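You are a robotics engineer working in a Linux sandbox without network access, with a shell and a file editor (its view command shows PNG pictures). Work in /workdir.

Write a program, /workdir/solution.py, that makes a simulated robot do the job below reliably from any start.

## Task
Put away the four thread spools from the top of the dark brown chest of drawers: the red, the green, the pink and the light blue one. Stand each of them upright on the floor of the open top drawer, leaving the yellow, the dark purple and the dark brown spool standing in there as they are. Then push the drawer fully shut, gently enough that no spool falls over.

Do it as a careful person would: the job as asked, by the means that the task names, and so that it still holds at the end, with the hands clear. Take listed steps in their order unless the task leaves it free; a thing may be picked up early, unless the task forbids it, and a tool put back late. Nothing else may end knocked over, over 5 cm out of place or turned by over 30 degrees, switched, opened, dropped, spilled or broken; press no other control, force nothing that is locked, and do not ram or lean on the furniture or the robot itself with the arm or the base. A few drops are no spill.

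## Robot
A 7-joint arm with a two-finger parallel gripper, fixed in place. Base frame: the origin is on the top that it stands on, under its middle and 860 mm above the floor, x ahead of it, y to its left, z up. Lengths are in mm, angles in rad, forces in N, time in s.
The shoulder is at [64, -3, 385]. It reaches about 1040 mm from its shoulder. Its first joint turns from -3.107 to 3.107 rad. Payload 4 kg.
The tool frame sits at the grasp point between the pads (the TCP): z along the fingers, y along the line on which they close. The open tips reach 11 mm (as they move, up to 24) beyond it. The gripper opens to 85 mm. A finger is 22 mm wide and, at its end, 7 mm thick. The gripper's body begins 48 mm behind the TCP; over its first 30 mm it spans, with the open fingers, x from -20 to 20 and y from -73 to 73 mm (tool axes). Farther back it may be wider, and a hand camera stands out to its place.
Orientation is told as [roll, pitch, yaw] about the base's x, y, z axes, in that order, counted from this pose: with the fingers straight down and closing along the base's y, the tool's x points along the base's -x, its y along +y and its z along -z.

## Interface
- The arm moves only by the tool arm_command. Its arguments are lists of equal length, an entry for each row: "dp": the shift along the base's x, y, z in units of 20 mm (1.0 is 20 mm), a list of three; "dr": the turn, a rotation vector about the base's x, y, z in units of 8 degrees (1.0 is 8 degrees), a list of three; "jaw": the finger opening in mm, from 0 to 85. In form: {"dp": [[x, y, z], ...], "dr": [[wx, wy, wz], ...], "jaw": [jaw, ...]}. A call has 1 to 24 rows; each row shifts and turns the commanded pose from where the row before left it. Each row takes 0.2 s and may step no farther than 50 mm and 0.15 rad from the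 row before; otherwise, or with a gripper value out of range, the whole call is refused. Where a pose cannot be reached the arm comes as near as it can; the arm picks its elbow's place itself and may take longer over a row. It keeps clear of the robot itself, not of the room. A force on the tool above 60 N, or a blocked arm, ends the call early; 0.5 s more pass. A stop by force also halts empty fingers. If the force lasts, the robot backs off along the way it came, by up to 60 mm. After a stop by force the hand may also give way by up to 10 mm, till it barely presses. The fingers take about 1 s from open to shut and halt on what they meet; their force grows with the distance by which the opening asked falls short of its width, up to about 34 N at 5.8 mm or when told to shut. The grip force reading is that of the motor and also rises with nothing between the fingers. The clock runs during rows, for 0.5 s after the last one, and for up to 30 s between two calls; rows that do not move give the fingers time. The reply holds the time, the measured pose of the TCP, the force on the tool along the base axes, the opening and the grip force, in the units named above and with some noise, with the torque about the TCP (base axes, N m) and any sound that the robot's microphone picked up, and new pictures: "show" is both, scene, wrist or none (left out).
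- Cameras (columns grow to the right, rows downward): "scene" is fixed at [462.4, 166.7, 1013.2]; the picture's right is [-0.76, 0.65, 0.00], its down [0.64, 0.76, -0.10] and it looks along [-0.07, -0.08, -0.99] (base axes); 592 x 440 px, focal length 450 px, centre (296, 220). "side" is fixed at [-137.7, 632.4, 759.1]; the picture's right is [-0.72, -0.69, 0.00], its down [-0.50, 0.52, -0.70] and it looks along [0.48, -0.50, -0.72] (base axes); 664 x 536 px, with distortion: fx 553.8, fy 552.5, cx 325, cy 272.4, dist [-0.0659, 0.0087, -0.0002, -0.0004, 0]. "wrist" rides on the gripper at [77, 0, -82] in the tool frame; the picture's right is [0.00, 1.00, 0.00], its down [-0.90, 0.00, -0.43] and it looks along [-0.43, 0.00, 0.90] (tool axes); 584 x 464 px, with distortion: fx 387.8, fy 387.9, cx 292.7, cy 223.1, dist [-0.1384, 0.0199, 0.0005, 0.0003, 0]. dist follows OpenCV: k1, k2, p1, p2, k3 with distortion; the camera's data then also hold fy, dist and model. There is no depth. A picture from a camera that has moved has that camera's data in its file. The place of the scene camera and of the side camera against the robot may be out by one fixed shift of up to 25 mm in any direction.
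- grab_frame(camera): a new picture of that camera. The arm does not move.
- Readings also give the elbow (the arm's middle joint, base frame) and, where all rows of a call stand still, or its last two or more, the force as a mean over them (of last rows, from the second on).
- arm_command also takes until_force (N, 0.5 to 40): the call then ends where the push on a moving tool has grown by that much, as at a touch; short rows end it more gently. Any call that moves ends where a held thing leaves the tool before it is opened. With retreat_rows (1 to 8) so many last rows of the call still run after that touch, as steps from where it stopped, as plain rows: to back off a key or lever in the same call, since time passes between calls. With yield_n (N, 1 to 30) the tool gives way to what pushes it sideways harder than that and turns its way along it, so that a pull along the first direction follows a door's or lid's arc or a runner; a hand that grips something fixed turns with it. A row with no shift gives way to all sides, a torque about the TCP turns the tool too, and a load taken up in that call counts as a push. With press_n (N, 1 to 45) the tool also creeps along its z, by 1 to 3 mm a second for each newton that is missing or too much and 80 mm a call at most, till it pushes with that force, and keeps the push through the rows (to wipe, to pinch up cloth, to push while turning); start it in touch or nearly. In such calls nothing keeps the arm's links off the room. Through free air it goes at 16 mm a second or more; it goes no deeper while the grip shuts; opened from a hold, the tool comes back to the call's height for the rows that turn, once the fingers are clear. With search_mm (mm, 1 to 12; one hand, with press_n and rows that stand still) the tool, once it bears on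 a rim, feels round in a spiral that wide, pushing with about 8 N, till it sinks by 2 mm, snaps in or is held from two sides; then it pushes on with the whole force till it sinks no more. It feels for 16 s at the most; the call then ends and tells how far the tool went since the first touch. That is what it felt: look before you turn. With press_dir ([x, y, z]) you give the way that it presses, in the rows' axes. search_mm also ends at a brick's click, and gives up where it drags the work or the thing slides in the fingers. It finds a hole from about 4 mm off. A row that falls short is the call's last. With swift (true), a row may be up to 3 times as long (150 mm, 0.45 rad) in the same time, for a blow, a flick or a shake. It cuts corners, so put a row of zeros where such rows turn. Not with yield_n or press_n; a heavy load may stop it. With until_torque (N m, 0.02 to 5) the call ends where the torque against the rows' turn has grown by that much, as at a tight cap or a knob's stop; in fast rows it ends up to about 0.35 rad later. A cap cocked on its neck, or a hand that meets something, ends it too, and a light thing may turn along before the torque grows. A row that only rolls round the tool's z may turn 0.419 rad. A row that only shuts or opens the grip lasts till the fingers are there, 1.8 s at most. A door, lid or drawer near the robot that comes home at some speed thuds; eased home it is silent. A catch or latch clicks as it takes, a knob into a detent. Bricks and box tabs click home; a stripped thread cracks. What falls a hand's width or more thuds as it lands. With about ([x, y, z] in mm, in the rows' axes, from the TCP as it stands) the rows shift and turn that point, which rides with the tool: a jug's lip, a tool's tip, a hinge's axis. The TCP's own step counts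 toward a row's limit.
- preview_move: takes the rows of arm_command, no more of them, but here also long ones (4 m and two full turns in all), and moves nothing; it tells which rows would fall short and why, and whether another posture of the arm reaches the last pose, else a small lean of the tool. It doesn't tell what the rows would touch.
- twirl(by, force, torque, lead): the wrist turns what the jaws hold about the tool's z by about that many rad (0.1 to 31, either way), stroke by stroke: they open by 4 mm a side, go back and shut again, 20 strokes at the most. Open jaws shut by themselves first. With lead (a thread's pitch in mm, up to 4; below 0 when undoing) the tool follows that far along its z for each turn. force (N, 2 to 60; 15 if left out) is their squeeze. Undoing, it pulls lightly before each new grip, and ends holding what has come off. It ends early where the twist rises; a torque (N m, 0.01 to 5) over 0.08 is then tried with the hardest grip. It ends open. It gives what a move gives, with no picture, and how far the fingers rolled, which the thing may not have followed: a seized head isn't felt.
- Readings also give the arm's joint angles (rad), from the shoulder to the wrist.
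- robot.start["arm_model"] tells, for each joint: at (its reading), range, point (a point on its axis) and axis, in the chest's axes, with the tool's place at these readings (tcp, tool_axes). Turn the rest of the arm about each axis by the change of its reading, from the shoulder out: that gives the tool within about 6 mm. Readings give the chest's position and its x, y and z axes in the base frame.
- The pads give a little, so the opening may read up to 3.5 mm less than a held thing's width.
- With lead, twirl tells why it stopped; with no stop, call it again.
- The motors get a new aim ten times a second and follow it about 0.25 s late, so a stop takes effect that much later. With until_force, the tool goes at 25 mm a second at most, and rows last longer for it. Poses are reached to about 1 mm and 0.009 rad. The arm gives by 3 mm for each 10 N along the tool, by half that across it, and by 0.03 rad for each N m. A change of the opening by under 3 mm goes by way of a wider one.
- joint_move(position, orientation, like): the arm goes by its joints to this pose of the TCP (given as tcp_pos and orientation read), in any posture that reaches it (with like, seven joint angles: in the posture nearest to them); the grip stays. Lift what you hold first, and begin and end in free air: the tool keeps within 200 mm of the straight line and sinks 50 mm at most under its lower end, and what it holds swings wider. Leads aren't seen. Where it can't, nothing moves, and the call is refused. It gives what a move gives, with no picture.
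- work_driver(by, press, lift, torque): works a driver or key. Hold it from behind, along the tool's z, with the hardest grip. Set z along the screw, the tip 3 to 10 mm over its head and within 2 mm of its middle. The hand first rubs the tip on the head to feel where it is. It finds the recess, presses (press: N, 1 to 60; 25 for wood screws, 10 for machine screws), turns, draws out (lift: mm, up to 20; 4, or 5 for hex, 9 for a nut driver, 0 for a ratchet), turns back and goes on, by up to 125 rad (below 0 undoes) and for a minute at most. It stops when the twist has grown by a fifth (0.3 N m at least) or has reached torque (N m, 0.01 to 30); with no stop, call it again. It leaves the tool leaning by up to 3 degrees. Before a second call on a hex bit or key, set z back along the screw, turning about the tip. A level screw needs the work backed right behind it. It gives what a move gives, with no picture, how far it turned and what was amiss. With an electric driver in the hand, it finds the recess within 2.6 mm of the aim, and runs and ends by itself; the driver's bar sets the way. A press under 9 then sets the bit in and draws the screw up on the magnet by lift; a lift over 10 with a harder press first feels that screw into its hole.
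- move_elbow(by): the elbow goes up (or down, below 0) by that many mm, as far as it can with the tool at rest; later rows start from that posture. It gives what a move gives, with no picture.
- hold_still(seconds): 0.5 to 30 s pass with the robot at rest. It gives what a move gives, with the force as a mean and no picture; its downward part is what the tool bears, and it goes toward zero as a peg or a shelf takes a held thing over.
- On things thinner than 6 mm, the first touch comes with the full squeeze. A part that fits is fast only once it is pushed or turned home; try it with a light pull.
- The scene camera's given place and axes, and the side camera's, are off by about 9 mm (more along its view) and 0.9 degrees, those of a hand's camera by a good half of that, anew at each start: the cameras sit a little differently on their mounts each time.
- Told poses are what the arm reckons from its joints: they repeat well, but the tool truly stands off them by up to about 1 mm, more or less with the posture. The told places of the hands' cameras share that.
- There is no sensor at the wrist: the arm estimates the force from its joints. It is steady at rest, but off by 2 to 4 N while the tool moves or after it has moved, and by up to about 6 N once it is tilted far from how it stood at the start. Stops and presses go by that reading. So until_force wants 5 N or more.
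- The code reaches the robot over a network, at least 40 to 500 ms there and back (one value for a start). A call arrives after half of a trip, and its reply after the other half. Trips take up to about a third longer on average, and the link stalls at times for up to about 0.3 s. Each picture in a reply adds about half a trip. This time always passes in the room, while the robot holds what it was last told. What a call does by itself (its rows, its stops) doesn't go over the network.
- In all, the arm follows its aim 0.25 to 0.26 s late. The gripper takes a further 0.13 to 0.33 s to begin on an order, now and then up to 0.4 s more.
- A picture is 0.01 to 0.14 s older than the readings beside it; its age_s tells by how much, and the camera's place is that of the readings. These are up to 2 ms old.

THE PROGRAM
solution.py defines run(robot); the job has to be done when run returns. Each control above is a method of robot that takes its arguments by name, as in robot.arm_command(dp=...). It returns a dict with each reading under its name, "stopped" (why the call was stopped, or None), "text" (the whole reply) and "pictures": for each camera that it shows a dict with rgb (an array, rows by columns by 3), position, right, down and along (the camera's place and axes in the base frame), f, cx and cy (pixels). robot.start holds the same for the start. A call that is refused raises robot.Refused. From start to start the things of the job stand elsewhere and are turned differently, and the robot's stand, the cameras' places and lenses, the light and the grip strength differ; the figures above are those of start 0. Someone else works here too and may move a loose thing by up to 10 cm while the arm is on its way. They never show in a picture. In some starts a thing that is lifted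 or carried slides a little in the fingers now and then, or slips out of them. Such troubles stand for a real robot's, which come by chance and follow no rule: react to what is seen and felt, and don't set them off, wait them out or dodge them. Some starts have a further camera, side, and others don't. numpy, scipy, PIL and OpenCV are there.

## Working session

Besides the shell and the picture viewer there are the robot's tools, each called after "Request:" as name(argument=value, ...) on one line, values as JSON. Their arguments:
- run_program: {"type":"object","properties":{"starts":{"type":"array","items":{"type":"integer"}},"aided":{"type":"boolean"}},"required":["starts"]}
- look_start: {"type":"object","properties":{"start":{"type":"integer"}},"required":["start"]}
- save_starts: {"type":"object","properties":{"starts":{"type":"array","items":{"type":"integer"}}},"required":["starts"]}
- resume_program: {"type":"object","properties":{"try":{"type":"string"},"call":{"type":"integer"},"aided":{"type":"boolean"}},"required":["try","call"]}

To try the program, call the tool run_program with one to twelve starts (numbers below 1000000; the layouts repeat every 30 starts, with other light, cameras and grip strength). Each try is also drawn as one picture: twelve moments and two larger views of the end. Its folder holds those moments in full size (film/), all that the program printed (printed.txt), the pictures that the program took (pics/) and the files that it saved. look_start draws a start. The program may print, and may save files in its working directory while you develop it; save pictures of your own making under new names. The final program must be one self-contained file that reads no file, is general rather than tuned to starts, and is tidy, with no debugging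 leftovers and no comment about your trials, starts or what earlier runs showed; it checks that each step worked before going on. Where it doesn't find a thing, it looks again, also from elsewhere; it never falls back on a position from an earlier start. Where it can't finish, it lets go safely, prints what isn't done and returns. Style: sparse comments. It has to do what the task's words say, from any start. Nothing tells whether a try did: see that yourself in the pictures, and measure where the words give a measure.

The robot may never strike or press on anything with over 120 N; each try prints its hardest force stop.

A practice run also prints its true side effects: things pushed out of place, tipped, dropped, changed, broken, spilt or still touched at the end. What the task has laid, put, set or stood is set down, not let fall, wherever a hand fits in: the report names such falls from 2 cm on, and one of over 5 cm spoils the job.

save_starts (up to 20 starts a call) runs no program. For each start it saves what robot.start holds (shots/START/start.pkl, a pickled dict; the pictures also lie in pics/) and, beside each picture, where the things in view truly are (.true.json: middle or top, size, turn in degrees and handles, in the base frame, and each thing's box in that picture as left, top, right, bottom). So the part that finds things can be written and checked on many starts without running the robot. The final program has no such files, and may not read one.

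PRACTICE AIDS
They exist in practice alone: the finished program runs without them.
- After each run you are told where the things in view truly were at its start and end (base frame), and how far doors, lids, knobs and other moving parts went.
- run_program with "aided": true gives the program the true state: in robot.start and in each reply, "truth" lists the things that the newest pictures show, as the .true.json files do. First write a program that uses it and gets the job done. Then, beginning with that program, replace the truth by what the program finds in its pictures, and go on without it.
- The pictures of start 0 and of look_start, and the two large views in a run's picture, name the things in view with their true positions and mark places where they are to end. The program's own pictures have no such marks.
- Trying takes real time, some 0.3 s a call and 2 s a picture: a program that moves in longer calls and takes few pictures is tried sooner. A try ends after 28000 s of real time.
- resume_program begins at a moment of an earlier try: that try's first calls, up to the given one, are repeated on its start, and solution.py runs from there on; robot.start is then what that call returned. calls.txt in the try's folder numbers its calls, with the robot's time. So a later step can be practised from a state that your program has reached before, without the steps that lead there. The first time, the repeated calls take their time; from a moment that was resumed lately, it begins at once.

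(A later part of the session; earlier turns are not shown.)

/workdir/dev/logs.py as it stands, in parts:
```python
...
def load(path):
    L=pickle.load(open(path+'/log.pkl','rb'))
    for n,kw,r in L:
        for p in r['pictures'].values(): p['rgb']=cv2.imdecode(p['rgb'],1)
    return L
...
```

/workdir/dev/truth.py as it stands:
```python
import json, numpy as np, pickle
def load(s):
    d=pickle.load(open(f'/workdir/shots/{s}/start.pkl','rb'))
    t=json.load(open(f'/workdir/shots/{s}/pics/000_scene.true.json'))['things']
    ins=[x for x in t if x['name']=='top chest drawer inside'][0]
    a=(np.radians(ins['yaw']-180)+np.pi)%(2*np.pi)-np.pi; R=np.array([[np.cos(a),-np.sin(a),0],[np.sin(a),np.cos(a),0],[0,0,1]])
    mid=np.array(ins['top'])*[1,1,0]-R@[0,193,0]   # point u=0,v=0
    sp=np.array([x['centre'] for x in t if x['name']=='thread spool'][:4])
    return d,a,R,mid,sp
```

```bash
cd /workdir && cat dev/parts/e_arm.py dev/parts/f_see.py
```

```text
def densify(path, step=12.0):
    """Poses along a path, spaced so that no part of the hand jumps far."""
    parts = [path[:1]]
    for a, b in zip(path, path[1:]):
        count = int(stride(a, b) / step) + 1
        parts.append(np.linspace(a, b, count + 1)[1:])
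    return np.vstack(parts)


def stride(a, b):
    d = np.abs(np.asarray(b) - a)
    return np.maximum.reduce([np.linalg.norm(d[..., :3], axis=-1), 110 * d[..., 3], 260 * d[..., 4]])


class Arm:
    """The arm's kinematics and its moves."""

    def __init__(self, robot):
        self.robot, self.reading, self.jaw = robot, robot.start, robot.start["grip_width"]
        model = robot.start["arm_model"]
        turn, shift = np.array(robot.start["chest axes"]).T, np.array(robot.start["chest position"])
        self.zero, self.limits = np.array(model["at"]), np.array(model["range"])
        self.pivots = np.array(model["point"]) @ turn.T + shift
        self.hinges = np.array(model["axis"]) @ turn.T
        self.hinges /= np.linalg.norm(self.hinges, axis=1, keepdims=True)
        self.tool = (turn @ model["tcp"] + shift,
                     Rotation.from_matrix(turn @ np.array(model["tool_axes"]).T).as_matrix())

    @property
    def joints(self):
        return np.array(self.reading["joint angles"])

    @property
    def width(self):
        return self.reading["grip_width"]

    @property
    def axes(self):
        return Rotation.from_euler("xyz", self.reading["orientation"]).as_matrix() @ LEVEL

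    @property
    def pose(self):
        axes = self.axes
        heading = np.arctan2(axes[0, 1], -axes[1, 1])
        return np.r_[self.reading["tcp_pos"], heading, np.arctan2(-axes[2, 0], -axes[2, 2])]

    def forward(self, joints):
        turns = Rotation.from_rotvec(self.hinges * (joints - self.zero)[:, None]).as_matrix()
        turn, shift, pivots, hinges = np.eye(3), np.zeros(3), [], []
        for pivot, hinge, step in zip(self.pivots, self.hinges, turns):
            pivots.append(turn @ pivot + shift)
            hinges.append(turn @ hinge)
            turn = turn @ step
            shift = pivots[-1] - turn @ pivot
        return turn @ self.tool[0] + shift, turn @ self.tool[1], np.array(pivots), np.array(hinges)

    def solve(self, joints, pose, rounds, elbow_up=False):
        """Joints for a pose by least motion, as the arm takes them, and what is left over."""
        goal = tool_axes(pose)
        for _ in range(rounds):
            tcp, axes, pivots, hinges = self.forward(joints)
            error = np.r_[pose[:3] - tcp, 300 * Rotation.from_matrix(goal @ axes.T).as_rotvec()]
            if np.linalg.norm(error) < 1.5:
                break
            jacobian = np.vstack([np.cross(hinges, tcp - pivots).T, 300 * hinges.T])
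            jacobian[:, 2] *= not elbow_up
            step = jacobian.T @ np.linalg.solve(jacobian @ jacobian.T + 25 * np.eye(6), error)
            joints = joints + step * min(1, 0.4 / np.abs(step).max())
        return joints, np.linalg.norm(error), pivots

    def bearing(self, poses):
        return np.arctan2(poses[..., 1] - self.pivots[0, 1], poses[..., 0] - self.pivots[0, 0])

    def posture(self, pose):
        bearing = self.bearing(pose)
        guess = np.array([bearing, 0.6, 0, 1.5, 0, 1.0, wrap(pose[3] - bearing)])
        return self.solve(guess, pose, 60, elbow_up=True)[0]

    def within_reach(self, poses):
        wrist = poses[..., :3] - 310 * tool_axes(poses)[..., 2]
        far = np.linalg.norm(wrist - self.pivots[1], axis=-1)
        return (far > 262) & (far < 722) & (np.hypot(*(wrist - self.pivots[1]).T[:2]).T > 200)

    def track(self, joints, path, room):
        """The joints at the end of a path, or None if the arm cannot follow it freely."""
        links = []
        for pose in densify(path, 30.0):
            joints, error, pivots = self.solve(joints, pose, 5)
            spare = np.minimum(joints - self.limits[:, 0], self.limits[:, 1] - joints)
            if error > 1.5 or spare.min() < 0.06:
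                return None
            links.append(np.vstack([pivots[2], np.linspace(pivots[3], pivots[5], 6)]))
        return joints if room.distance(np.array(links)).min() > 56 else None

    def rows(self, path, speed):
        """Command rows along a path of poses, easing in and out of each leg."""
        poses = []
        for a, b in zip(path, path[1:]):
            length = max(stride(a, b), 240 * abs(b[3] - a[3]) * speed / 150)
            if length > 0.3:
                count = int(np.ceil(length / (0.2 * speed))) + 2 * (length > 0.1 * speed)
                pace = np.minimum(np.minimum(np.arange(count), np.arange(count)[::-1]) + 1, 3)
                poses += [a + (b - a) * part for part in np.cumsum(pace) / pace.sum()]
        poses = np.array(poses or [path[-1]])
        axes = np.concatenate([self.axes[None], tool_axes(poses)])
        shifts = np.diff(np.vstack([self.pose[:3], poses[:, :3]]), axis=0) / 20
        turns = Rotation.from_matrix(axes[1:] @ np.swapaxes(axes[:-1], 1, 2)).as_rotvec()
        return shifts, turns / np.radians(8)

    def follow(self, path, speed=150.0, **options):
        """Go along a path that begins at the present pose; tells whether it got to the end."""
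        shifts, turns = self.rows(np.array(path), speed)
        for part in np.array_split(np.arange(len(shifts)), -(-len(shifts) // 24)):
            self.reading = self.robot.arm_command(dp=shifts[part].tolist(), dr=turns[part].tolist(),
                                                  jaw=[self.jaw] * len(part), **options)
            if self.reading["stopped"]:
                return False
        return np.linalg.norm(self.pose[:3] - path[-1][:3]) < 6

    def move(self, goal, speed=150.0, **options):
        start, goal = self.pose, np.array(goal, float)
        goal[3] = start[3] + wrap(goal[3] - start[3])
        return self.follow([start, goal], speed, **options)

    def shift(self, by, speed=150.0, **options):
        return self.move(self.pose + np.r_[by, 0, 0], speed, **options)

    def set_jaw(self, jaw):
        self.jaw = float(jaw)
        self.reading = self.robot.arm_command(dp=[[0, 0, 0]], dr=[[0, 0, 0]], jaw=[self.jaw])

    def wait(self, seconds):
        self.reading = self.robot.hold_still(seconds=seconds)

    def swing_to(self, pose):
        """Go by the joints to the elbow-up posture of a pose in free air."""
        angles = Rotation.from_matrix(tool_axes(pose) @ LEVEL).as_euler("xyz")
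        try:
            self.reading = self.robot.joint_move(position=pose[:3].tolist(), orientation=angles.tolist(),
                                                 like=self.posture(pose).tolist())
        except self.robot.Refused:
            self.move(pose)


def top_face(view, centre):
    """The middle of the bore, if a standing spool's top lies about there; else None."""
    spokes, radii = ring(32), np.arange(0, 8, 0.2)
    for _ in range(3):
        profile = view.sample(view.light, centre + spokes[:, None] * radii[:, None])
        rise = np.exp(profile[:, 4:]) - np.exp(profile[:, :-4])
        weight = np.maximum(rise - 0.5 * rise.max(1, keepdims=True), 0) + 1e-9
        edge = weight @ radii[2:-2] / weight.sum(1)
        design, trust = spokes + UP, np.ones(len(spokes))
        for _ in range(4):
            fit = np.linalg.lstsq(design * trust[:, None], edge * trust, rcond=None)[0]
            trust = 1 / np.hypot(1, (design @ fit - edge) / 0.3)
        centre = centre + fit * [1, 1, 0]
    disc = centre + spokes[:, None] * np.array([1.5, 6.5, 9, 11.5, 17.5])[:, None]
    colours = view.sample(view.log, disc)
    light = colours.mean(2)
    face = np.median(colours[:, 1:4], (0, 1))
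    good = (2.9 < fit[2] < 4.9 and np.mean(trust > 0.5) > 0.6
            and view.sees(disc[:, :4]).mean() > 0.9
            and face.mean() - np.median(light[:, 0]) > 0.22
            and np.mean(np.abs(light[:, 1:4] - face.mean()) < 0.25) > 0.88
            and -0.1 < face[0] - face[2] < 0.35
            and np.mean(np.linalg.norm(colours[:, 4] - colours[:, 3], axis=1) > 0.07) > 0.6)
    return centre if good else None


def thread_patches(view, centres, axes, margin=0.0):
    """For spools in these poses: points on the thread, and how many pixels show each."""
    centres, axes = centres[:, None, None], axes[:, None, None]
    axes = axes * np.where(((view.eye - centres) * axes).sum(-1, keepdims=True) < 0, -1, 1)
    across = unit(np.cross(axes, view.eye - centres))
    turn = np.linspace(-1.5, 1.5, 15)[:, None, None]
    along = np.linspace(margin - THREAD_END, THREAD_END, 14)[:, None]
    corners = centres + along * axes + THREAD_RADIUS * (np.cos(turn) * np.cross(across, axes)
                                                        + np.sin(turn) * across)
    points, pixels = (corners[:, 1:, 1:] + corners[:, :-1, :-1]) / 2, view.project(corners)
    a, b = pixels[:, 1:, 1:] - pixels[:, :-1, :-1], pixels[:, 1:, :-1] - pixels[:, :-1, 1:]
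    area = np.maximum(a[..., 0] * b[..., 1] - a[..., 1] * b[..., 0], 0) / 2
    way, off_flange = view.eye - points, points - centres - THREAD_END * axes
    reach = -(off_flange * axes).sum(-1) / np.maximum((way * axes).sum(-1), 1e-3)
    passing = np.linalg.norm(off_flange + way * reach[..., None], axis=-1)
    area = area * soft(passing - RADIUS - margin, -1, 1)
    return points.reshape(len(points), -1, 3), area.reshape(len(points), -1)


def colour_name(chroma):
    hue = np.arctan2(chroma[1], chroma[0])
    return min(HUES, key=lambda name: abs(wrap(hue - HUES[name])))


def thread_colour(view, room, spool):
    """The colour of the thread where a spool is thought to be, or None; and the pixels looked at."""
    points, area = (a[0] for a in thread_patches(view, spool.centre[None], spool.axis[None], 2.5))
    area = area * room.in_sight(view, points)
    if area.sum() < 30:
        return None, 0
    name = colour_name(area @ view.sample(view.chroma, points))
    share = area @ view.sample(view.thread(name), points) / area.sum()
    wood = name == "dark brown" and not spool.inside
    return (name if share > 0.35 and not wood else None), area.sum()


def top_faces(view, chest):
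    """The middles of the tops of upright spools in a picture, on the chest and in its drawer."""
    pattern = soft(np.hypot(*np.mgrid[-9:10, -9:10]), BORE - 1, BORE + 1)
    found = []
    for ground, span in ((0.0, (-DEPTH - 20, 70)), (FLOOR, (-130, 330))):
        us, vs = np.arange(-540, 540), np.arange(*span)
        plane = chest.world(lattice(us, vs, [ground + HEIGHT])).reshape(len(us), len(vs), 3)
        match = cv2.matchTemplate(view.sample(view.light, plane), pattern, cv2.TM_CCOEFF_NORMED)
        peaks = plane[9:-9, 9:-9][(match > 0.62) & (match == cv2.dilate(match, np.ones((15, 15))))]
        found += [top_face(view, peak) for peak in peaks[view.sees(peaks)]]
    return [centre for centre in found if centre is not None]


def standing_spools(view, room):
    found = []
    for top in top_faces(view, room.chest):
        spool = Spool(top - UP * HEIGHT / 2)
        if room.bears(spool) and room.in_sight(view, top):
            spool.colour, pixels = thread_colour(view, room, spool)
            spool.evidence = pixels if spool.colour else 0
            if spool.colour or pixels < 200:
                found.append(spool)
    return found


def fit_thread(view, patch, free, centre, lying):
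    """The spool near a place whose thread best covers a patch, and their overlap (up to 1)."""
    steps = lattice(range(-2, 3), range(-2, 3), range(-2, 3) if lying else [0])
    best = np.r_[centre[:2], 0]
    for shift, turn in ((5, 0.63), (3.5, 0.2), (2, 0.1), (0.8, 0.04), (0.3, 0.015)):
        trials = best + steps * [shift, shift, turn]
        centres = np.c_[trials[:, :2], np.full(len(trials), centre[2])]
        axes = level(trials[:, 2]) if lying else np.tile(UP, (len(trials), 1))
        points, area = thread_patches(view, centres, axes)
        both, model = ((area * view.sample(image, points)).sum(1) for image in (patch, free))
        overlap = both / (model + patch.sum() - both)
        i = overlap.argmax()
        best = trials[i]
    return Spool(centres[i], axes[i]), overlap[i]


def lying_spools(view, room, standing):
    """The spools that lie on their side in a picture, beside those known to stand."""
    free, found = view.without(standing, 1.5), []
    for name in HUES:
        mask = view.thread(name) * free
        count, labels, stats, middles = cv2.connectedComponentsWithStats((mask > 0.5).astype(np.uint8))
        for i in np.flatnonzero(stats[1:, cv2.CC_STAT_AREA] > 100) + 1:
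            ray, pixels = view.rays(middles[i])[0], stats[i, cv2.CC_STAT_AREA]
            for ground in (FLOOR,) if name == "dark brown" else (0.0, FLOOR):
                depth = (ground + RADIUS - view.eye[2]) / min(ray[2], -1e-3)
                centre = view.eye + ray * depth
                if not (depth > 0 and 300 < pixels * (depth / view.lens[0, 0]) ** 2 < 1600
                        and room.bears(Spool(centre)) and room.in_sight(view, centre)
                        and colour_name(view.chroma[labels == i].mean(0)) == name):
                    continue
                patch = mask * cv2.dilate((labels == i).astype(np.uint8), np.ones((5, 5)))
                spool, overlap = fit_thread(view, patch, free, centre, True)
                if overlap > 0.7 and view.sees(spool.rims()).mean() > 0.85:
                    higher = view.eye + ray * (ground + HEIGHT / 2 - view.eye[2]) / ray[2]
                    if overlap > fit_thread(view, patch, free, higher, False)[1] + 0.05:
                        found.append(Spool(spool.centre, spool.axis, name, pixels))
    return found


def visible_spools(view, room):
    standing = standing_spools(view, room)
    return standing + lying_spools(view, room, standing)


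def calibrate(views, chest):
    """The hand camera's shift and turn on its mount, from spools seen from several sides."""
    tops, sightings = [], []
    for index, view in enumerate(views):
        for top in top_faces(view, chest):
            near = [i for i, other in enumerate(tops) if np.linalg.norm(other - top) < 30]
            if not near:
                tops.append(top)
            sightings.append((index, near[0] if near else len(tops) - 1,
                              view.rays(view.project(top))[0] @ view.axes))
    if len(sightings) <= len(tops):
        return np.zeros(6)
    which, seen, rays = (np.array(column) for column in zip(*sightings))
    eyes, axes = (np.array(column) for column in zip(*(view.told for view in views)))
    tops, count = np.array(tops), 6 + 3 * len(views)
    spread = np.r_[[4.0] * 3, [0.008] * 3, [0.0025] * (count - 6)]

    def misfit(x):
        mount, wobble = np.split(x[:count] * spread, [6])
        turned = axes @ Rotation.from_rotvec(mount[3:] + wobble.reshape(-1, 3)).as_matrix()
        way = np.einsum("nij,nj->ni", turned[which], rays)
        eye, top = (eyes + axes @ mount[:3])[which], tops[seen]
        hit = eye + way * ((top[:, 2] - eye[:, 2]) / way[:, 2])[:, None]
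        miss = ((hit - top)[:, :2] - x[count:].reshape(-1, 2)[seen]).ravel() / 0.4
        return np.r_[np.sign(miss) * np.sqrt(4 * np.log1p(miss ** 2 / 4)), x[:count]]

    return least_squares(misfit, np.zeros(count + 2 * len(tops))).x[:6] * spread[:6]


def edge_offset(view, middle, normal, reach):
    """Where dark wood gives way to something lighter or of another hue, along a normal."""
    offsets = np.arange(-reach - 6, reach + 7.0)
    strip = np.linspace(-20, 20, 9)[:, None, None] * np.cross(UP, normal)
    points = middle + strip + offsets[:, None] * normal
    seen = view.sees(points).all(0)
    light, warmth = (np.median(view.sample(image, points), 0) for image in (view.light, view.warmth))
    kernel = np.r_[np.linspace(0.4, 1, 6), 0, -np.linspace(1, 0.4, 6)] / 4.2
    step = np.convolve(light, kernel, "valid") + np.abs(np.convolve(warmth, kernel, "valid"))
    inner = np.convolve(warmth, np.maximum(-kernel, 0), "valid")
    step *= (np.convolve(~seen, np.ones(13), "valid") == 0) & (inner > 0.15) & (inner < 0.62)
    return offsets[6:-6][step.argmax()] if step.max() > 0.3 else None


def refine_chest(views, chest):
    """The chest's frame fitted to the front edge and the ends of its top."""
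    edges = [((u, 0.0), (0, 1)) for u in range(-360, 400, 45)]
    edges += [((s * HALF_LENGTH, v), (s, 0)) for s in (-1, 1) for v in range(-390, -40, 45)]
    for reach in (75, 25, 8):
        points, normals, places = [], [], []
        for view in views:
            for place, normal in edges:
                place, normal = np.r_[place, 0.0], np.r_[normal, 0.0]
                if (chest.local(view.eye) - place) @ normal > 0:
                    place[2] = -SLAB
                offset = edge_offset(view, chest.world(place), chest.turn @ normal, reach)
                if offset is not None:
                    points.append(chest.world(place + offset * normal))
                    normals.append(normal)
                    places.append(place)
        if not points:
            return None

        def misfit(x):
            return ((Frame(*x).local(points) - places) * normals).sum(1)

        x = np.r_[chest.origin[:2], chest.yaw]
        for loss in ("soft_l1", "cauchy"):
            x = least_squares(misfit, x, loss=loss, f_scale=2, x_scale=[1, 1, 0.003]).x
        chest = Frame(*x)
    support = np.abs(normals)[np.abs(misfit(x)) < 4].sum(0)
    return chest if support[0] >= 4 and support[1] >= 10 else None


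def drawer_opening(views, chest):
    """How far the drawer stands out, from the top edge of its front; None if not seen."""
    found = []
    for view in views:
        for u in range(-360, 400, 45):
            middle = chest.world([u, 230 + FRONT_SHUT, FRONT_TOP])
            offset = edge_offset(view, middle, chest.turn[:, 1], 125)
            if offset is not None and chest.local(view.eye)[1] < 230 + offset:
                beyond = middle + np.outer(offset + np.arange(6, 30), chest.turn[:, 1])
                if np.median(view.sample(view.warmth, beyond)) > 0.6:
                    found.append(230 + offset)
    return float(np.median(found)) if len(found) >= 4 else None


def locate_kettle(views, chest):
    """The kettle's frame, x along its handle, from its black parts; None if there is none."""
    blacks = [soft(view.warmth, 0.24, 0.12) * soft(view.light, 4.6, 4.3) * view.free for view in views]

    def blackness(points, normals=None):
        total, weight = 0, 0
        for view, black in zip(views, blacks):
            seen = view.sample(view.free, points)
            if normals is not None:
                seen = seen * (((view.eye - points) * normals).sum(-1) > 0)
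            total = total + (view.sample(black, points) * (seen > 0)).sum(-1)
            weight = weight + seen.sum(-1)
        return total / (weight + 0.3 * points.shape[-2])

    spokes = ring(24)
    lid = np.vstack([spokes * 56, spokes[::2] * 30]) + UP * 214
    centres = chest.world(lattice(np.arange(-200, 420, 12), np.arange(-380, -50, 12), [0]))
    for step in (3, 1, 0):
        at = centres[:, None]
        score = (blackness(at + lid) - blackness(at + spokes * 72 + UP * 212)
                 + blackness(at + spokes * 85 + UP * 20, spokes) - blackness(at + spokes * 97, spokes))
        centre = centres[score.argmax()]
        centres = centre + step * lattice(range(-4, 5), range(-4, 5), [0])
    if score.max() < 0.6:
        return None
    parts = np.array([(100, 0, 196), (115, 0, 190), (124, 0, 165), (126, 0, 130), (127, 0, 95),
                      (112, 0, 62), (55, -95, 42), (60, -104, 42)])
    yaws = np.radians(np.arange(0, 360, 2))

    def turned(extra):
        return blackness(centre + parts @ np.swapaxes(spin(yaws + extra), 1, 2))

    score = turned(0) - (turned(0.2) + turned(-0.2)) / 2
    return Frame(*centre[:2], yaws[np.convolve(np.tile(score, 3), np.ones(5), "same")[180:360].argmax()])
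```

```bash
cd /workdir && cat dev/parts/g_plan.py
```

```text
HOVER, OVERHEAD, GRIP_HEIGHT, ROOMY = 75.0, 105.0, 29.0, 20.0
PUSH_JAW = 30.0

# With stands false, the grasp only serves to lay a fallen spool where there is more room.
Grasp = namedtuple("Grasp", "pose jaw stands")


def grasp_families(spool):
    """Sets of candidate poses, each with its jaw opening, purpose and merit."""
    if spool.upright:
        turns = np.radians(lattice(range(0, 360, 15), range(-48, 41, 8)))
        poses = np.c_[np.tile(spool.centre + UP * (GRIP_HEIGHT - HEIGHT / 2), (len(turns), 1)), turns]
        return [(poses, jaw, True, merit - 14 * np.abs(turns[:, 1])) for jaw, merit in ((50, 0), (38, -9))]
    families, azimuth = [], np.arctan2(spool.axis[1], spool.axis[0])
    for sides, tilts, jaw, stands in (([0, 180], np.r_[-65:-44:5, 20:41:5], 42, True),
                                      ([0, 180], np.r_[-50:41:10], 40, False),
                                      ([90, 270], np.r_[-50:41:5], 58, False)):
        side, tilt, x = lattice(np.radians(sides), np.radians(tilts), [-7, -3, 3, 7]).T
        # The spool's middle in the tool frame when the fingers end just short of the ground.
        z = (finger_depth(26, tilt) + 2.5 - RADIUS - x * np.sin(tilt)) / np.cos(tilt)
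        poses = np.c_[np.tile(spool.centre, (len(x), 1)), azimuth + side, tilt]
        poses[:, :3] -= np.einsum("nij,nj->ni", tool_axes(poses), np.c_[x, 0 * x, z])
        merit = -0.8 * z - (10 * np.abs(tilt - 0.55) if stands else 40 + 6 * np.abs(tilt))
        families.append((poses[z < 19], jaw, stands, merit[z < 19]))
    return families


def standing_tilt(held):
    """The tilt of the hand at which the spool in it is upright."""
    return np.arctan(held.axis[0] / held.axis[2])


def can_stand(held):
    tilt = standing_tilt(held)
    foot = HEIGHT / 2 + held.centre @ [np.sin(tilt), 0, np.cos(tilt)]
    return foot > finger_depth(26, tilt) + 3


class Planner:
    """Finds grasps, free places and paths that the arm can follow."""

    def __init__(self, arm, room):
        self.arm, self.room = arm, room

    def ways_up(self, pose, height):
        """The pose at a height: straight above and, from deep in the drawer, back along the fingers."""
        rise = max(height - pose[2], 0)
        ways = [raised(pose, rise)]
        if pose[2] < WALL_TOP / 2 and rise > 0 and 0.2 < abs(pose[4]) < 1:
            ways.append(backed_off(pose, rise / np.cos(pose[4])))
        return ways

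    def paths(self, start, goal):
        chest, turn = self.room.chest, wrap(goal[3] - start[3])
        for end in (start[3] + turn, start[3] + turn - np.sign(turn) * 2 * np.pi):
            goal = np.r_[goal[:3], end, goal[4]]
            yield [start, goal]
            for height in {max(h, min(start[2], goal[2])) for h in (-115, 0, 60, 100, 180, 290, 350)}:
                for a in self.ways_up(start, height):
                    for b in self.ways_up(goal, height):
                        yield [start, a, b, goal]
                        ua, ub = np.clip(chest.local([a[:3], b[:3]])[:, 0], -100, 400)
                        for u, v in ((ua, 110), (ub, 110), (100, 110), (ub, -10)):
                            via = chest.world([u, v, max(a[2], b[2])])
                            first, second = np.r_[via, a[3:]], np.r_[via, b[3:]]
                            for between in ([first], [second], [first, second]):
                                yield [start, a, *between, b, goal]

    def cost(self, path, held, ignore):
        """A path's length, with a toll for carrying a spool over others."""
        cost = stride(path[:-1], path[1:]).sum() + 20 * len(path)
        others = [s.centre[:2] for s in self.room.spools if s is not ignore]
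        if held is not None and others:
            gaps = np.linalg.norm(densify(path, 25.0)[:, None, :2] - others, axis=2)
            cost += 5 * np.maximum(60 - gaps.min(0), 0).sum()
        return cost

    def route(self, joints, start, goal, jaw, held=None, ignore=None, onward=()):
        """A short path with room to spare, and the joints after it and after any onward poses."""
        room, arm, tracked = self.room, self.arm, 0
        wanted = min(ROOMY, room.clearance(np.array([start, goal]), jaw, held, ignore).min() - 1)
        paths = [np.array(path) for path in self.paths(start, goal)]
        for path in sorted(paths, key=lambda path: self.cost(path, held, ignore)):
            poses = densify(path)
            if joints is not None and not arm.within_reach(poses[len(poses) // 8:]).all():
                continue
            if any(room.clearance(poses[::step], jaw, held, ignore).min() < wanted for step in (5, 1)):
                continue
            if joints is None:
                return path, None
            end = arm.track(joints, np.vstack([path] + [path[-1] + pose - goal for pose in onward]), room)
            if end is not None:
                return path, end
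            tracked += 1
            if tracked == 16:
                break
        return None, None

    def grasps(self, spool):
        """Grasps of a spool with room for the hand, the best first."""
        arm, found = self.arm, []
        for poses, jaw, stands, merit in grasp_families(spool):
            way = np.stack([backed_off(poses, d) for d in np.linspace(0, HOVER, 6)], 1)
            gap = self.room.clearance(way, jaw, ignore=spool, landing=True).min(1)
            merit = merit + np.minimum(gap, 26) - 1.5 * np.abs(wrap(poses[:, 3] - arm.bearing(poses)))
            for i in np.flatnonzero((gap > 2.5) & arm.within_reach(way).all(1)):
                if not stands or can_stand(spool.in_hand(poses[i])):
                    found.append((merit[i], Grasp(poses[i], jaw, stands)))
        return [grasp for _, grasp in sorted(found, key=lambda entry: -entry[0])]

    def free_places(self, home, ignore):
        """Places on the drawer's floor, apart from each other, with their merits."""
        room, chest = self.room, self.room.chest
        if home is None:
            local = lattice(range(-200, 380, 15), np.arange(50, room.out - 90, 15), [FLOOR])
            merit = -0.15 * np.abs(local[:, 1] - (room.out - 40) / 2) - 0.02 * np.abs(local[:, 0] - 80)
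        else:
            shifts = lattice(range(-30, 31, 10), range(-30, 31, 10), [0])
            local = np.r_[chest.local(home)[:2], FLOOR] + shifts
            merit = -2 * np.linalg.norm(shifts, axis=1)
        places = chest.world(local)
        others = [s.centre[:2] for s in room.spools if s.inside and s is not ignore] + [(1e4, 0)]
        apart = np.linalg.norm(places[:, None, :2] - others, axis=2).min(1)
        merit, chosen = merit + np.minimum(apart, 90), []
        for i in np.argsort(-merit):
            if apart[i] > 42 and all(np.linalg.norm(places[i] - places[j]) > 28 for j in chosen):
                chosen.append(i)
        return places[chosen[:36]], merit[chosen[:36]]

    def settings(self, grasp, held, home, ignore):
        """Poses that set the held spool on the drawer's floor, the best first."""
        room, arm = self.room, self.arm
        places, worth = self.free_places(home if grasp.stands else None, ignore)
        index, turns = lattice(range(len(places)), room.chest.yaw + np.radians(np.arange(0, 360, 30))).T
        index = index.astype(int)
        tilt, height = (standing_tilt(held), HEIGHT / 2) if grasp.stands else (grasp.pose[4], RADIUS)
        poses = np.c_[places[index] + UP * height, turns, np.full(len(turns), tilt)]
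        poses[:, :3] -= tool_axes(poses) @ held.centre
        way = np.stack([raised(poses, z) for z in np.linspace(0, OVERHEAD, 5)]
                       + [backed_off(poses, d) for d in (HOVER / 2, HOVER)], 1)
        gap = room.clearance(way, grasp.jaw, held, ignore, landing=True).min(1)
        merit = np.minimum(gap, 28) + 0.5 * worth[index] - 2 * np.abs(wrap(turns - grasp.pose[3]))
        if not grasp.stands:
            merit += 20 * np.abs(tool_axes(poses) @ held.axis @ room.chest.turn[:, 0])
        order = np.argsort(-merit)
        return poses[order][((gap > 8) & arm.within_reach(way).all(1))[order]]

    def plan_setting(self, joints, start, grasp, held, home, ignore=None):
        for pose in self.settings(grasp, held, home, ignore)[:14]:
            onward = [pose, backed_off(pose, HOVER)]
            if self.route(joints, start, raised(pose, OVERHEAD), grasp.jaw, held, ignore, onward)[0] is not None:
                return pose
        return None

    def plan_grasp(self, spool, home):
        """A grasp that the arm can reach and from which it can go on to set the spool down."""
        arm, grasps = self.arm, self.grasps(spool)
        for stands in (True, False):
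            for grasp in [g for g in grasps if g.stands == stands][:20]:
                hover, held = backed_off(grasp.pose, HOVER), spool.in_hand(grasp.pose)
                path, joints = self.route(arm.joints, arm.pose, hover, grasp.jaw, onward=[grasp.pose, hover])
                if path is not None and self.plan_setting(joints, hover, grasp, held, home, spool) is not None:
                    return grasp
        return None

    def plan_push(self):
        """The poses before the drawer's front and at the end of a push, and how far out that leaves it.

        The hand has to lean to get under the top's edge. Where the arm is too short for that,
        an upright hand pushes the drawer half way first.
        """
        arm, room = self.arm, self.room
        for lean, height, left in ((0.5, -72, 0.0), (-0.65, -72, 0.0), (0.08, -45, room.out * 0.4)):
            touch = FRONT_SHUT + finger_depth(PUSH_JAW, np.pi / 2 - abs(lean))
            after = Room(room.chest, left, room.kettle)
            for u in (0, 70, -70, 140, 190):
                start, end, near = (room.chest.pose(u, touch + v, height, np.sign(lean) * np.pi / 2, lean)
                                    for v in (room.out + 35, left, left + 20))
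                if after.clearance(near, PUSH_JAW) > 8 and \
                        self.route(arm.joints, arm.pose, start, PUSH_JAW, onward=[end])[0] is not None:
                    return start, end, left
        return None
```

```bash
cd /workdir && cat dev/parts/h_job.py; cat dev/rec.py dev/drop.py
```

```text
# Poses to look from, in the chest's frame.
HUB = (60, 110, 380, 0.3, 0.0)
OVER_DRAWER = [(40, 150, 290, 0.3, -0.1), (270, 140, 290, -0.5, -0.2)]
OVER_TOP = [(370, -170, 310, 0.0, -0.3), (230, -190, 380, 0.1, -0.2), (120, -160, 330, 0.0, 0.0),
            (200, -40, 330, 1.2, -0.1)]
NEAR_DRAWER = [(0, 130, 90, 0.0, 0.0), (150, 130, 90, 0.0, -0.2), (320, 130, 90, 0.0, -0.35),
               (280, 170, 90, 1.57, 0.25), (20, 190, 90, 1.57, 0.25), (-190, 240, 130, 1.0, 0.2)]
NEAR_TOP = [(10, -130, 230, 0.0, 0.0), (130, -30, 250, 1.57, 0.2), (410, -20, 250, 0.8, 0.0),
            (370, -320, 320, -0.5, -0.3), (90, -290, 300, -0.3, 0.0)]
SPOOL_COUNT = len(TO_PUT_AWAY) + len(TO_LEAVE)
HOLD, EMPTY, ATTEMPTS = 18.0, 22.0, 8


class Job:
    def __init__(self, robot):
        self.robot, self.arm, self.room, self.planner = robot, Arm(robot), None, None
        self.mount, self.cast = np.zeros(6), np.zeros(3)
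        self.held, self.homes, self.attempts = None, {}, Counter()

    # Moving

    def travel(self, goal, onward=()):
        arm = self.arm
        path, _ = self.planner.route(arm.joints, arm.pose, goal, arm.jaw, self.held, onward=onward)
        debug('travel', goal.round(2), None if path is None else len(path))
        return path is not None and arm.follow(path, 110 if self.held else 170)

    def regroup(self):
        """Go to the free air over the drawer and take up an easy posture there."""
        arm, hub = self.arm, self.room.chest.pose(*HUB)
        debug('regroup')
        turned = np.r_[hub[:3], arm.pose[3] + wrap(arm.bearing(hub) - arm.bearing(arm.pose)), 0]
        for joints in (arm.joints, None):
            path, _ = self.planner.route(joints, arm.pose, turned, arm.jaw)
            if path is not None:
                arm.follow(path)
                break
        if arm.pose[2] < 300:
            raise Trouble("the hand found no way up")
        arm.swing_to(hub)

    def from_any_posture(self, step):
        """The outcome of a step, tried once more from the easy posture if it fails."""
        outcome = step()
        if not outcome:
            self.regroup()
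            outcome = step()
        return outcome

    # Looking

    def snap(self):
        arm = self.arm
        view = View(self.robot.grab_frame(camera="wrist")["pictures"]["wrist"])
        view.correct(self.mount)
        view.balance(self.cast)
        view.mask_fingers(arm.pose[:3], arm.axes, arm.width)
        if self.held:
            view.free = view.without([self.held.carried_to(arm.pose)], 7)
        return view

    def tour(self, lookouts):
        for lookout in lookouts:
            if self.from_any_posture(lambda: self.travel(self.room.chest.pose(*lookout))):
                yield self.snap()

    def note(self, view):
        """Bring the room's spools up to date with a picture, and return those that it shows."""
        room, seen = self.room, []
        for new in visible_spools(view, room):
            spool = next((s for s in room.spools if np.linalg.norm(s.centre - new.centre) < 22), new)
            if spool is new:
                room.spools.append(new)
            if new.evidence > min(spool.evidence, 600) or new.upright != spool.upright:
                spool.colour, spool.evidence = new.colour, new.evidence
            spool.centre, spool.axis = new.centre, new.axis
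            seen.append(spool)
        for spool in [s for s in room.spools if s not in seen]:
            colour, pixels = thread_colour(view, room, spool)
            if colour is None and pixels > 400:
                debug('vacated', spool)
                room.spools.remove(spool)
        debug('note', seen)
        return seen

    def search(self, lookouts):
        """Look from one place after another until all the spools have been seen."""
        room, seen = self.room, set()
        self.arm.jaw = 85.0
        for view in self.tour(lookouts):
            seen = (seen | set(self.note(view))) & set(room.spools)
            if sum(spool.colour is not None for spool in seen) >= SPOOL_COUNT:
                break
        room.spools = [spool for spool in room.spools if spool in seen]
        debug('search', room.spools)

    def measure_room(self, views, chest):
        floor = chest.world(lattice(range(-150, 330, 15), range(60, 200, 15), [FLOOR]))
        greys = np.vstack([view.sample(view.log, floor)[view.sees(floor)] for view in views[:2]])
        self.cast = np.median(greys - greys.mean(1, keepdims=True), 0) - [0.02, 0.01, -0.03]
        for view in views:
            view.balance(self.cast)
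        self.mount = calibrate(views, chest)
        for view in views:
            view.correct(self.mount)
        chest = refine_chest(views, chest)
        out = chest and drawer_opening(views, chest)
        return out and Room(chest, out, locate_kettle(views, chest))

    def enter(self, room):
        self.room, self.planner = room, Planner(self.arm, room)

    def get_bearings(self):
        """Find the chest, its drawer and the kettle, then the spools."""
        arm, room, views = self.arm, None, []
        arm.set_jaw(85)
        arm.shift(UP * (HUB[2] - arm.pose[2]))
        overviews = [View(self.robot.start["pictures"]["scene"])]
        for aside in (0, 40, -40):
            chest, match = locate_chest(overviews)
            if match > 0.2:
                self.enter(Room(chest, 300.0))
                self.regroup()
                self.mount, self.cast = np.zeros(6), np.zeros(3)
                views = list(self.tour(np.add(OVER_DRAWER + OVER_TOP, [aside, aside, 0, 0, 0])))
                room = views and self.measure_room(views, chest)
                if room and room.kettle:
                    break
            overviews = views + [View(self.robot.grab_frame(camera=name)["pictures"][name])
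                                 for name in self.robot.start["pictures"] if name != "wrist"]
        if not room:
            raise Trouble("the chest and its open drawer were not found")
        self.enter(room)
        for view in views:
            self.note(view)
        if len(room.spools) != SPOOL_COUNT or not all(spool.colour for spool in room.spools):
            self.search(NEAR_TOP + OVER_TOP + OVER_DRAWER + NEAR_DRAWER)
        self.homes = {s.colour: s.centre for s in room.spools if s.inside and s.colour in TO_LEAVE}
        debug('bearings', room.out, room.spools)

    def look_again(self, inside):
        self.search(OVER_DRAWER + OVER_TOP + (NEAR_DRAWER + NEAR_TOP if inside else NEAR_TOP + NEAR_DRAWER))

    # Handling

    def pick_up(self, spool, grasp):
        """Whether the spool is in the hand; it is measured anew from close by."""
        arm, room, planned = self.arm, self.room, Spool(spool.centre, spool.axis)
        arm.jaw = float(grasp.jaw)
        if not self.travel(backed_off(grasp.pose, HOVER), [grasp.pose]):
            return False
        if spool not in self.note(self.snap()):
            self.look_again(spool.inside)
            return False
        turn = np.cross(planned.axis, spool.axis)[2] * np.sign(planned.axis @ spool.axis)
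        debug('  hover shift', (spool.centre - planned.centre).round(1), round(turn, 2))
        if np.linalg.norm(spool.centre - planned.centre) > 8 or abs(planned.axis @ spool.axis) < 0.97:
            return False
        pose = np.r_[spool.centre + spin(turn) @ (grasp.pose[:3] - planned.centre), grasp.pose[3:] + [turn, 0]]
        way = np.array([backed_off(pose, d) for d in np.linspace(0, HOVER, 6)])
        if room.clearance(way, grasp.jaw, ignore=spool, landing=True).min() < 1:
            return False
        between = (arm.move(way[-1]) and arm.move(backed_off(pose, 45), 80)
                   and arm.move(pose, 40, until_force=9))
        colour = between and thread_colour(self.snap(), room, spool)[0]
        debug('  at grasp', between, colour, (arm.pose - pose).round(2))
        if colour:
            spool.colour = colour
            arm.set_jaw(HOLD)
            debug('  width', arm.width)
            if EMPTY < arm.width < grasp.jaw - 5:
                self.held = spool.in_hand(arm.pose)
                room.spools.remove(spool)
            else:
                arm.set_jaw(grasp.jaw)
        arm.move(way[-1], 60)
        return self.held is not None

    def carry(self, grasp):
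        """Bring the held spool over a place that is seen to be free; the pose to land in, or None."""
        arm, room = self.arm, self.room
        for _ in range(3):
            if arm.width < EMPTY:
                break
            pose = self.planner.plan_setting(arm.joints, arm.pose, grasp, self.held,
                                             self.homes.get(self.held.colour))
            debug('  setting', None if pose is None else pose.round(2))
            if pose is None:
                break
            if self.travel(raised(pose, OVERHEAD), [pose, backed_off(pose, HOVER)]):
                self.note(self.snap())
                way = np.array([raised(pose, z) for z in np.linspace(0, OVERHEAD, 5)])
                if room.clearance(way, grasp.jaw, self.held, landing=True).min() > 4:
                    return pose
        return None

    def set_down(self, pose, jaw):
        """Lower the spool until it bears on the ground, and let go; whether it was seen there then."""
        arm = self.arm
        if arm.move(raised(pose, 25), 80) and arm.width > EMPTY:
            arm.move(raised(pose, -9), 20, until_force=6)
        if arm.pose[2] > pose[2] + 12 and arm.width > EMPTY:
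            arm.move(raised(pose, -9), 20, until_force=10)
        debug('  touch', (arm.pose - pose).round(1), arm.width)
        if arm.width < EMPTY:
            return False
        spool, self.held = self.held.carried_to(arm.pose), None
        self.room.spools.append(spool)
        arm.set_jaw(jaw)
        arm.move(backed_off(arm.pose, HOVER), 70)
        return spool in self.note(self.snap())

    def recover(self):
        """Let a lost spool come to rest, draw back, and look where everything is."""
        arm = self.arm
        debug('recover')
        if self.held and arm.width < EMPTY:
            print("The %s spool slipped out of the fingers." % self.held.colour)
            self.held = None
            arm.set_jaw(50)
            arm.wait(3)
            self.note(self.snap())
            clear = backed_off(arm.pose, HOVER)
            if self.room.clearance(clear, arm.jaw) > 5:
                arm.move(clear, 80)
        self.look_again(arm.pose[2] < 0)

    def put_away(self, spool):
        self.attempts[spool.colour] += 1
        home = self.homes.get(spool.colour)
        grasp = self.from_any_posture(lambda: self.planner.plan_grasp(spool, home))
        debug('put_away', spool, grasp)
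        if grasp is None:
            self.attempts[spool.colour] += 2
            self.look_again(spool.inside)
        elif self.pick_up(spool, grasp):
            taken_from = self.arm.pose
            pose = self.carry(grasp)
            if pose is None and self.arm.width > EMPTY:
                pose = backed_off(taken_from, -HOVER)
                self.travel(raised(pose, HOVER))
            if self.arm.width < EMPTY or not self.set_down(pose, grasp.jaw):
                self.recover()

    def chores(self):
        """The spools still to be handled: fallen ones first, then from the front of the top."""
        spools = [s for s in self.room.spools if not (s.upright and s.inside)]
        return sorted(spools, key=lambda s: (self.attempts[s.colour] // 3, s.upright,
                                             -self.room.chest.local(s.centre)[1]))

    def fill_drawer(self):
        checked = False
        while True:
            chores = [spool for spool in self.chores() if self.attempts[spool.colour] < ATTEMPTS]
            if chores:
                self.put_away(chores[0])
            elif not checked:
                self.search(OVER_DRAWER + NEAR_DRAWER + OVER_TOP + NEAR_TOP)
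            else:
                break
            checked = not chores
        if self.chores():
            raise Trouble("not standing in the drawer: the %s spool"
                          % ", the ".join(spool.colour or "unidentified" for spool in self.chores()))
        if len(self.room.spools) < SPOOL_COUNT:
            print("Not done: only %d spools were found." % len(self.room.spools))

    def push_drawer(self):
        """One slow push on the drawer's front; whether the drawer came home."""
        arm, room, inward = self.arm, self.room, np.r_[-self.room.chest.turn[:, 1], 0, 0]
        arm.jaw = PUSH_JAW
        push = self.from_any_posture(self.planner.plan_push)
        if push is None:
            raise Trouble("the hand found no way to the drawer's front")
        start, end, left = push
        if not self.travel(start, [end]):
            return False
        arm.move(end - 14 * inward, 100, until_force=30)
        shut = clicked = False
        for force in () if left else (10, 25, 35):
            arm.move(end + 14 * inward, 12, until_force=force)
            clicked |= "click" in arm.reading["text"]
            shut = (end - arm.pose)[:3] @ inward[:3] < (8 if clicked else 2)
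            debug('  push', round((end - arm.pose)[:3] @ inward[:3], 1), clicked, arm.reading["stopped"], arm.reading["wrist_force"])
            if shut:
                break
        room.out = left + (end - arm.pose)[:3] @ inward[:3]
        arm.move(arm.pose - 45 * inward, 50)
        return shut

    def shut_drawer(self):
        self.room.spools = []
        shut = any(self.push_drawer() for _ in range(4))
        self.arm.shift(UP * 160)
        if not shut:
            raise Trouble("the drawer stopped about %.0f mm short of shut" % self.room.out)

    def let_go(self):
        """Set down whatever is in the hand, and draw back."""
        arm = self.arm
        if self.held and arm.width > EMPTY:
            arm.shift(UP * (FLOOR - arm.pose[2]), 25, until_force=6)
            arm.set_jaw(60)
            arm.move(backed_off(arm.pose, HOVER), 60, until_force=15)


def run(robot):
    job = Job(robot)
    try:
        job.get_bearings()
        job.fill_drawer()
        job.shut_drawer()
    except (Trouble, robot.Refused) as trouble:
        job.let_go()
        print("Not done: %s. The drawer is not shut." % trouble)
    else:
        print("The spools stand in the drawer, and it is shut.")


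import pickle as _pickle, traceback as _tb
np.set_printoptions(suppress=True, linewidth=200)
_lines = []; _rec = None
def debug(*a):
    _lines.append('%d ' % (len(_rec.log) - 1 if _rec else 0) + ' '.join(str(x) for x in a))
Spool.__repr__ = lambda s: '%s%s%s' % (s.colour, s.centre.round().astype(int).tolist(), '' if s.upright else '@%.2f' % np.arctan2(s.axis[1], s.axis[0]))
_run = run
class _Rec:
    def __init__(s, robot):
        s.r = robot; s.start = robot.start; s.Refused = robot.Refused; s.log = [('start', {}, s.pack(robot.start))]
    def pack(s, r):
        r = dict(r)
        r['pictures'] = {k: dict(v, rgb=cv2.imencode('.png', v['rgb'])[1]) for k, v in (r.get('pictures') or {}).items()}
        return r
    def __getattr__(s, name):
        def call(**kw):
            r = getattr(s.r, name)(**kw); s.log.append((name, kw, s.pack(r)))
            heard = [l for l in r['text'].split('\n') if l.startswith('heard')]
            if heard: debug(heard)
            if r.get('stopped') and 'changed by as much' not in r['stopped']: debug('STOP', name, r['stopped'][:90], r['tcp_pos'])
            return r
        return call
def run(robot):
    global _rec
    _rec = _Rec(robot)
    try: _run(_rec)
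    except Exception: print(_tb.format_exc()[-700:]); debug(_tb.format_exc())
    _pickle.dump(_rec.log, open('log.pkl', 'wb'))
    open('debug.txt', 'w').write('\n'.join(_lines) + '\n')


_rng = np.random.default_rng()
_plain = _Rec.__getattr__
_drops = [0]
def _with_drops(s, name):
    call = _plain(s, name)
    def wrapped(**kw):
        if name == 'arm_command' and kw['jaw'][0] == HOLD and len(kw['jaw']) > 6 and 'until_force' not in kw and _drops[0] < DROPS and _rng.random() < DROP_RATE:
            k = _rng.integers(1, len(kw['jaw']) - 3); _drops[0] += 1
            kw = dict(kw, dp=kw['dp'][:k + 4], dr=kw['dr'][:k + 4], jaw=[HOLD] * k + [45.0] * 4)
            call(**kw); r = call(dp=[[0, 0, 0]], dr=[[0, 0, 0]], jaw=[HOLD]); debug('INJECTED DROP', r['tcp_pos'])
            return dict(r, stopped='dropped')
        return call(**kw)
    return wrapped
_Rec.__getattr__ = _with_drops
DROPS, DROP_RATE = 3, 0.35
```

```bash
cd /workdir && ls runs && cat dev/logs.py dev/replay.py dev/t_plan.py && python3 - <<'E'
import pickle,glob
for f in sorted(glob.glob('runs/*/log.pkl')):
    log=pickle.load(open(f,'rb'))
    for i,(n,kw,r) in enumerate(log):
        if 'thud' in r.get('text','') and '009_' not in f:
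            print(f,i,n,len(kw.get('dp',[])),log[i-1][2]['time'],log[i-1][2]['tcp_pos']); print(r['text'][:700]); print()
E
```

```text
003_start0
004_start0
005_start0
006_start29
006_start5
006_start6
007_start0
007_start6
008_start1
008_start10
008_start11
008_start17
008_start2
008_start20
008_start4
008_start8
009_start17
009_start2
009_start29
009_start3
import pickle, cv2, numpy as np
def load(path):
    L=pickle.load(open(path+'/log.pkl','rb'))
    for n,kw,r in L:
        for p in r['pictures'].values(): p['rgb']=cv2.imdecode(p['rgb'],1)
    return L
def wrist(L):
    out=[];last=None
    for i,(n,kw,r) in enumerate(L):
        if 'tcp_pos' in r: last=r
        if 'wrist' in r['pictures'] and i: out.append((i,r['pictures']['wrist'],last))
    return out
import sys,time,glob,json,os,pickle; sys.path.insert(0,'/workdir/dev')
exec(''.join(open(f).read() for f in sorted(glob.glob('/workdir/dev/parts/[a-f]_*.py'))))
import truth,logs,viz
np.set_printoptions(suppress=True,linewidth=160)
def mkview(p,r):
    v=View(p); v.mask_fingers(np.array(r['tcp_pos']),Rotation.from_euler('xyz',r['orientation']).as_matrix()@LEVEL,r['grip_width']); return v
def pose_of(r):
    axes=Rotation.from_euler('xyz',r['orientation']).as_matrix()@LEVEL
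    return np.r_[r['tcp_pos'],np.arctan2(axes[0,1],-axes[1,1]),np.arctan2(-axes[2,0],-axes[2,2])]
def session(run):
    """room, log, generator of (call, view, reading)"""
    s=int(run.split('start')[1].strip('/')); d,a,R,mid,sp=truth.load(s%30); T=Frame(*(mid+R@[0,110,0])[:2],a)
    L=logs.load(run); W=logs.wrist(L); f=run+'/cal.pkl'
    if not os.path.exists(f):
        V=[mkview(p,r) for i,p,r in W[:6]]
        floor=T.world(lattice(range(-150,330,15),range(60,200,15),[FLOOR]))
        g=np.vstack([v.sample(v.log,floor)[v.sees(floor)] for v in V[:2]]); cast=np.median(g-g.mean(1,keepdims=True),0)-[0.02,0.01,-0.03]
        for v in V: v.balance(cast)
        pickle.dump((cast,calibrate(V,T)),open(f,'wb'))
    cast,m=pickle.load(open(f,'rb'))
    room=Room(T,300.); room.kettle=Frame(*T.world([268,-230,0])[:2],a+np.pi); room.truth=sp
    def gen():
        for i,p,r in W:
            v=mkview(p,r); v.balance(cast); v.correct(m); yield i,v,r
    return room,L,gen()
import sys,time,glob; sys.path.insert(0,'/workdir/dev')
exec(''.join(open(f).read() for f in sorted(glob.glob('/workdir/dev/parts/[a-g]_*.py'))))
import truth
np.set_printoptions(suppress=True,linewidth=160)
class R: pass
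def world(s):
    d,a,Rm,mid,sp=truth.load(s); T=Frame(*(mid+Rm@[0,110,0])[:2],a); r=R(); r.start=d
    arm=Arm(r); room=Room(T,300.,Frame(*T.world([268,-230,0])[:2],a+np.pi))
    room.spools=[Spool(c) for c in T.world([[210,123,-194.5],[-60,53,-194.5],[-170,143,-194.5]])]
    put(arm,T.pose(60,110,380,0.3,0)); return arm,room,sp
def put(arm,pose,q=None):
    arm.reading={'joint angles':arm.posture(pose) if q is None else q,'tcp_pos':pose[:3],'orientation':Rotation.from_matrix(tool_axes(pose)@LEVEL).as_euler('xyz')}
if __name__=='__main__':
  mode=sys.argv[1]; n=int(sys.argv[2]); rng=np.random.default_rng(int(sys.argv[3]) if len(sys.argv)>3 else 0); cnt=Counter(); worst=0
  for k in range(n):
    s=k%30; arm,room,sp=world(s); P=Planner(arm,room); T=room.chest
    if mode=='push':
        o=[]
        for _ in range(3):
            r=P.plan_push(); o.append(None if r is None else (T.local(r[0][:3]).round().tolist(),float(r[0][4])))
            if r is None or not r[2]: break
            room.out=r[2]+14; put(arm,r[1]+np.r_[T.turn[:,1]*59,0,0])
        print(s,round(T.yaw,2),T.local([0,0,0]).round(),o); continue
    while True:
        if mode=='top': x=Spool(sp[rng.integers(4)]*[1,1,0]+UP*22.5+level(np.array(rng.uniform(0,7)))*rng.uniform(0,100))
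        elif mode=='toplie': x=Spool(sp[rng.integers(4)]*[1,1,0]+UP*14+level(np.array(rng.uniform(0,7)))*rng.uniform(0,150),level(np.array(rng.uniform(0,7))))
        else: x=Spool(T.world([rng.uniform(-300,418),rng.uniform(-94,260),FLOOR+14]),level(np.array(rng.uniform(0,7))))
        if room.bears(x) and room.distance(x.rims()+UP*0.5,lift=20).min()>0: break
    room.spools.append(x); t=time.time(); g=P.plan_grasp(x,None); t=time.time()-t; worst=max(worst,t)
    cnt[None if g is None else g.stands]+=1
    if g is None or t>8: print(s,round(T.yaw,2),T.local(x.centre).round(),round(np.degrees(np.arctan2(*(x.axis@T.turn)[1::-1])%np.pi)),len(P.grasps(x)),g is not None,round(t,1))
  print(cnt,worst)Traceback (most recent call last):
  File "<stdin>", line 4, in <module>
ValueError: too many values to unpack (expected 3)
```

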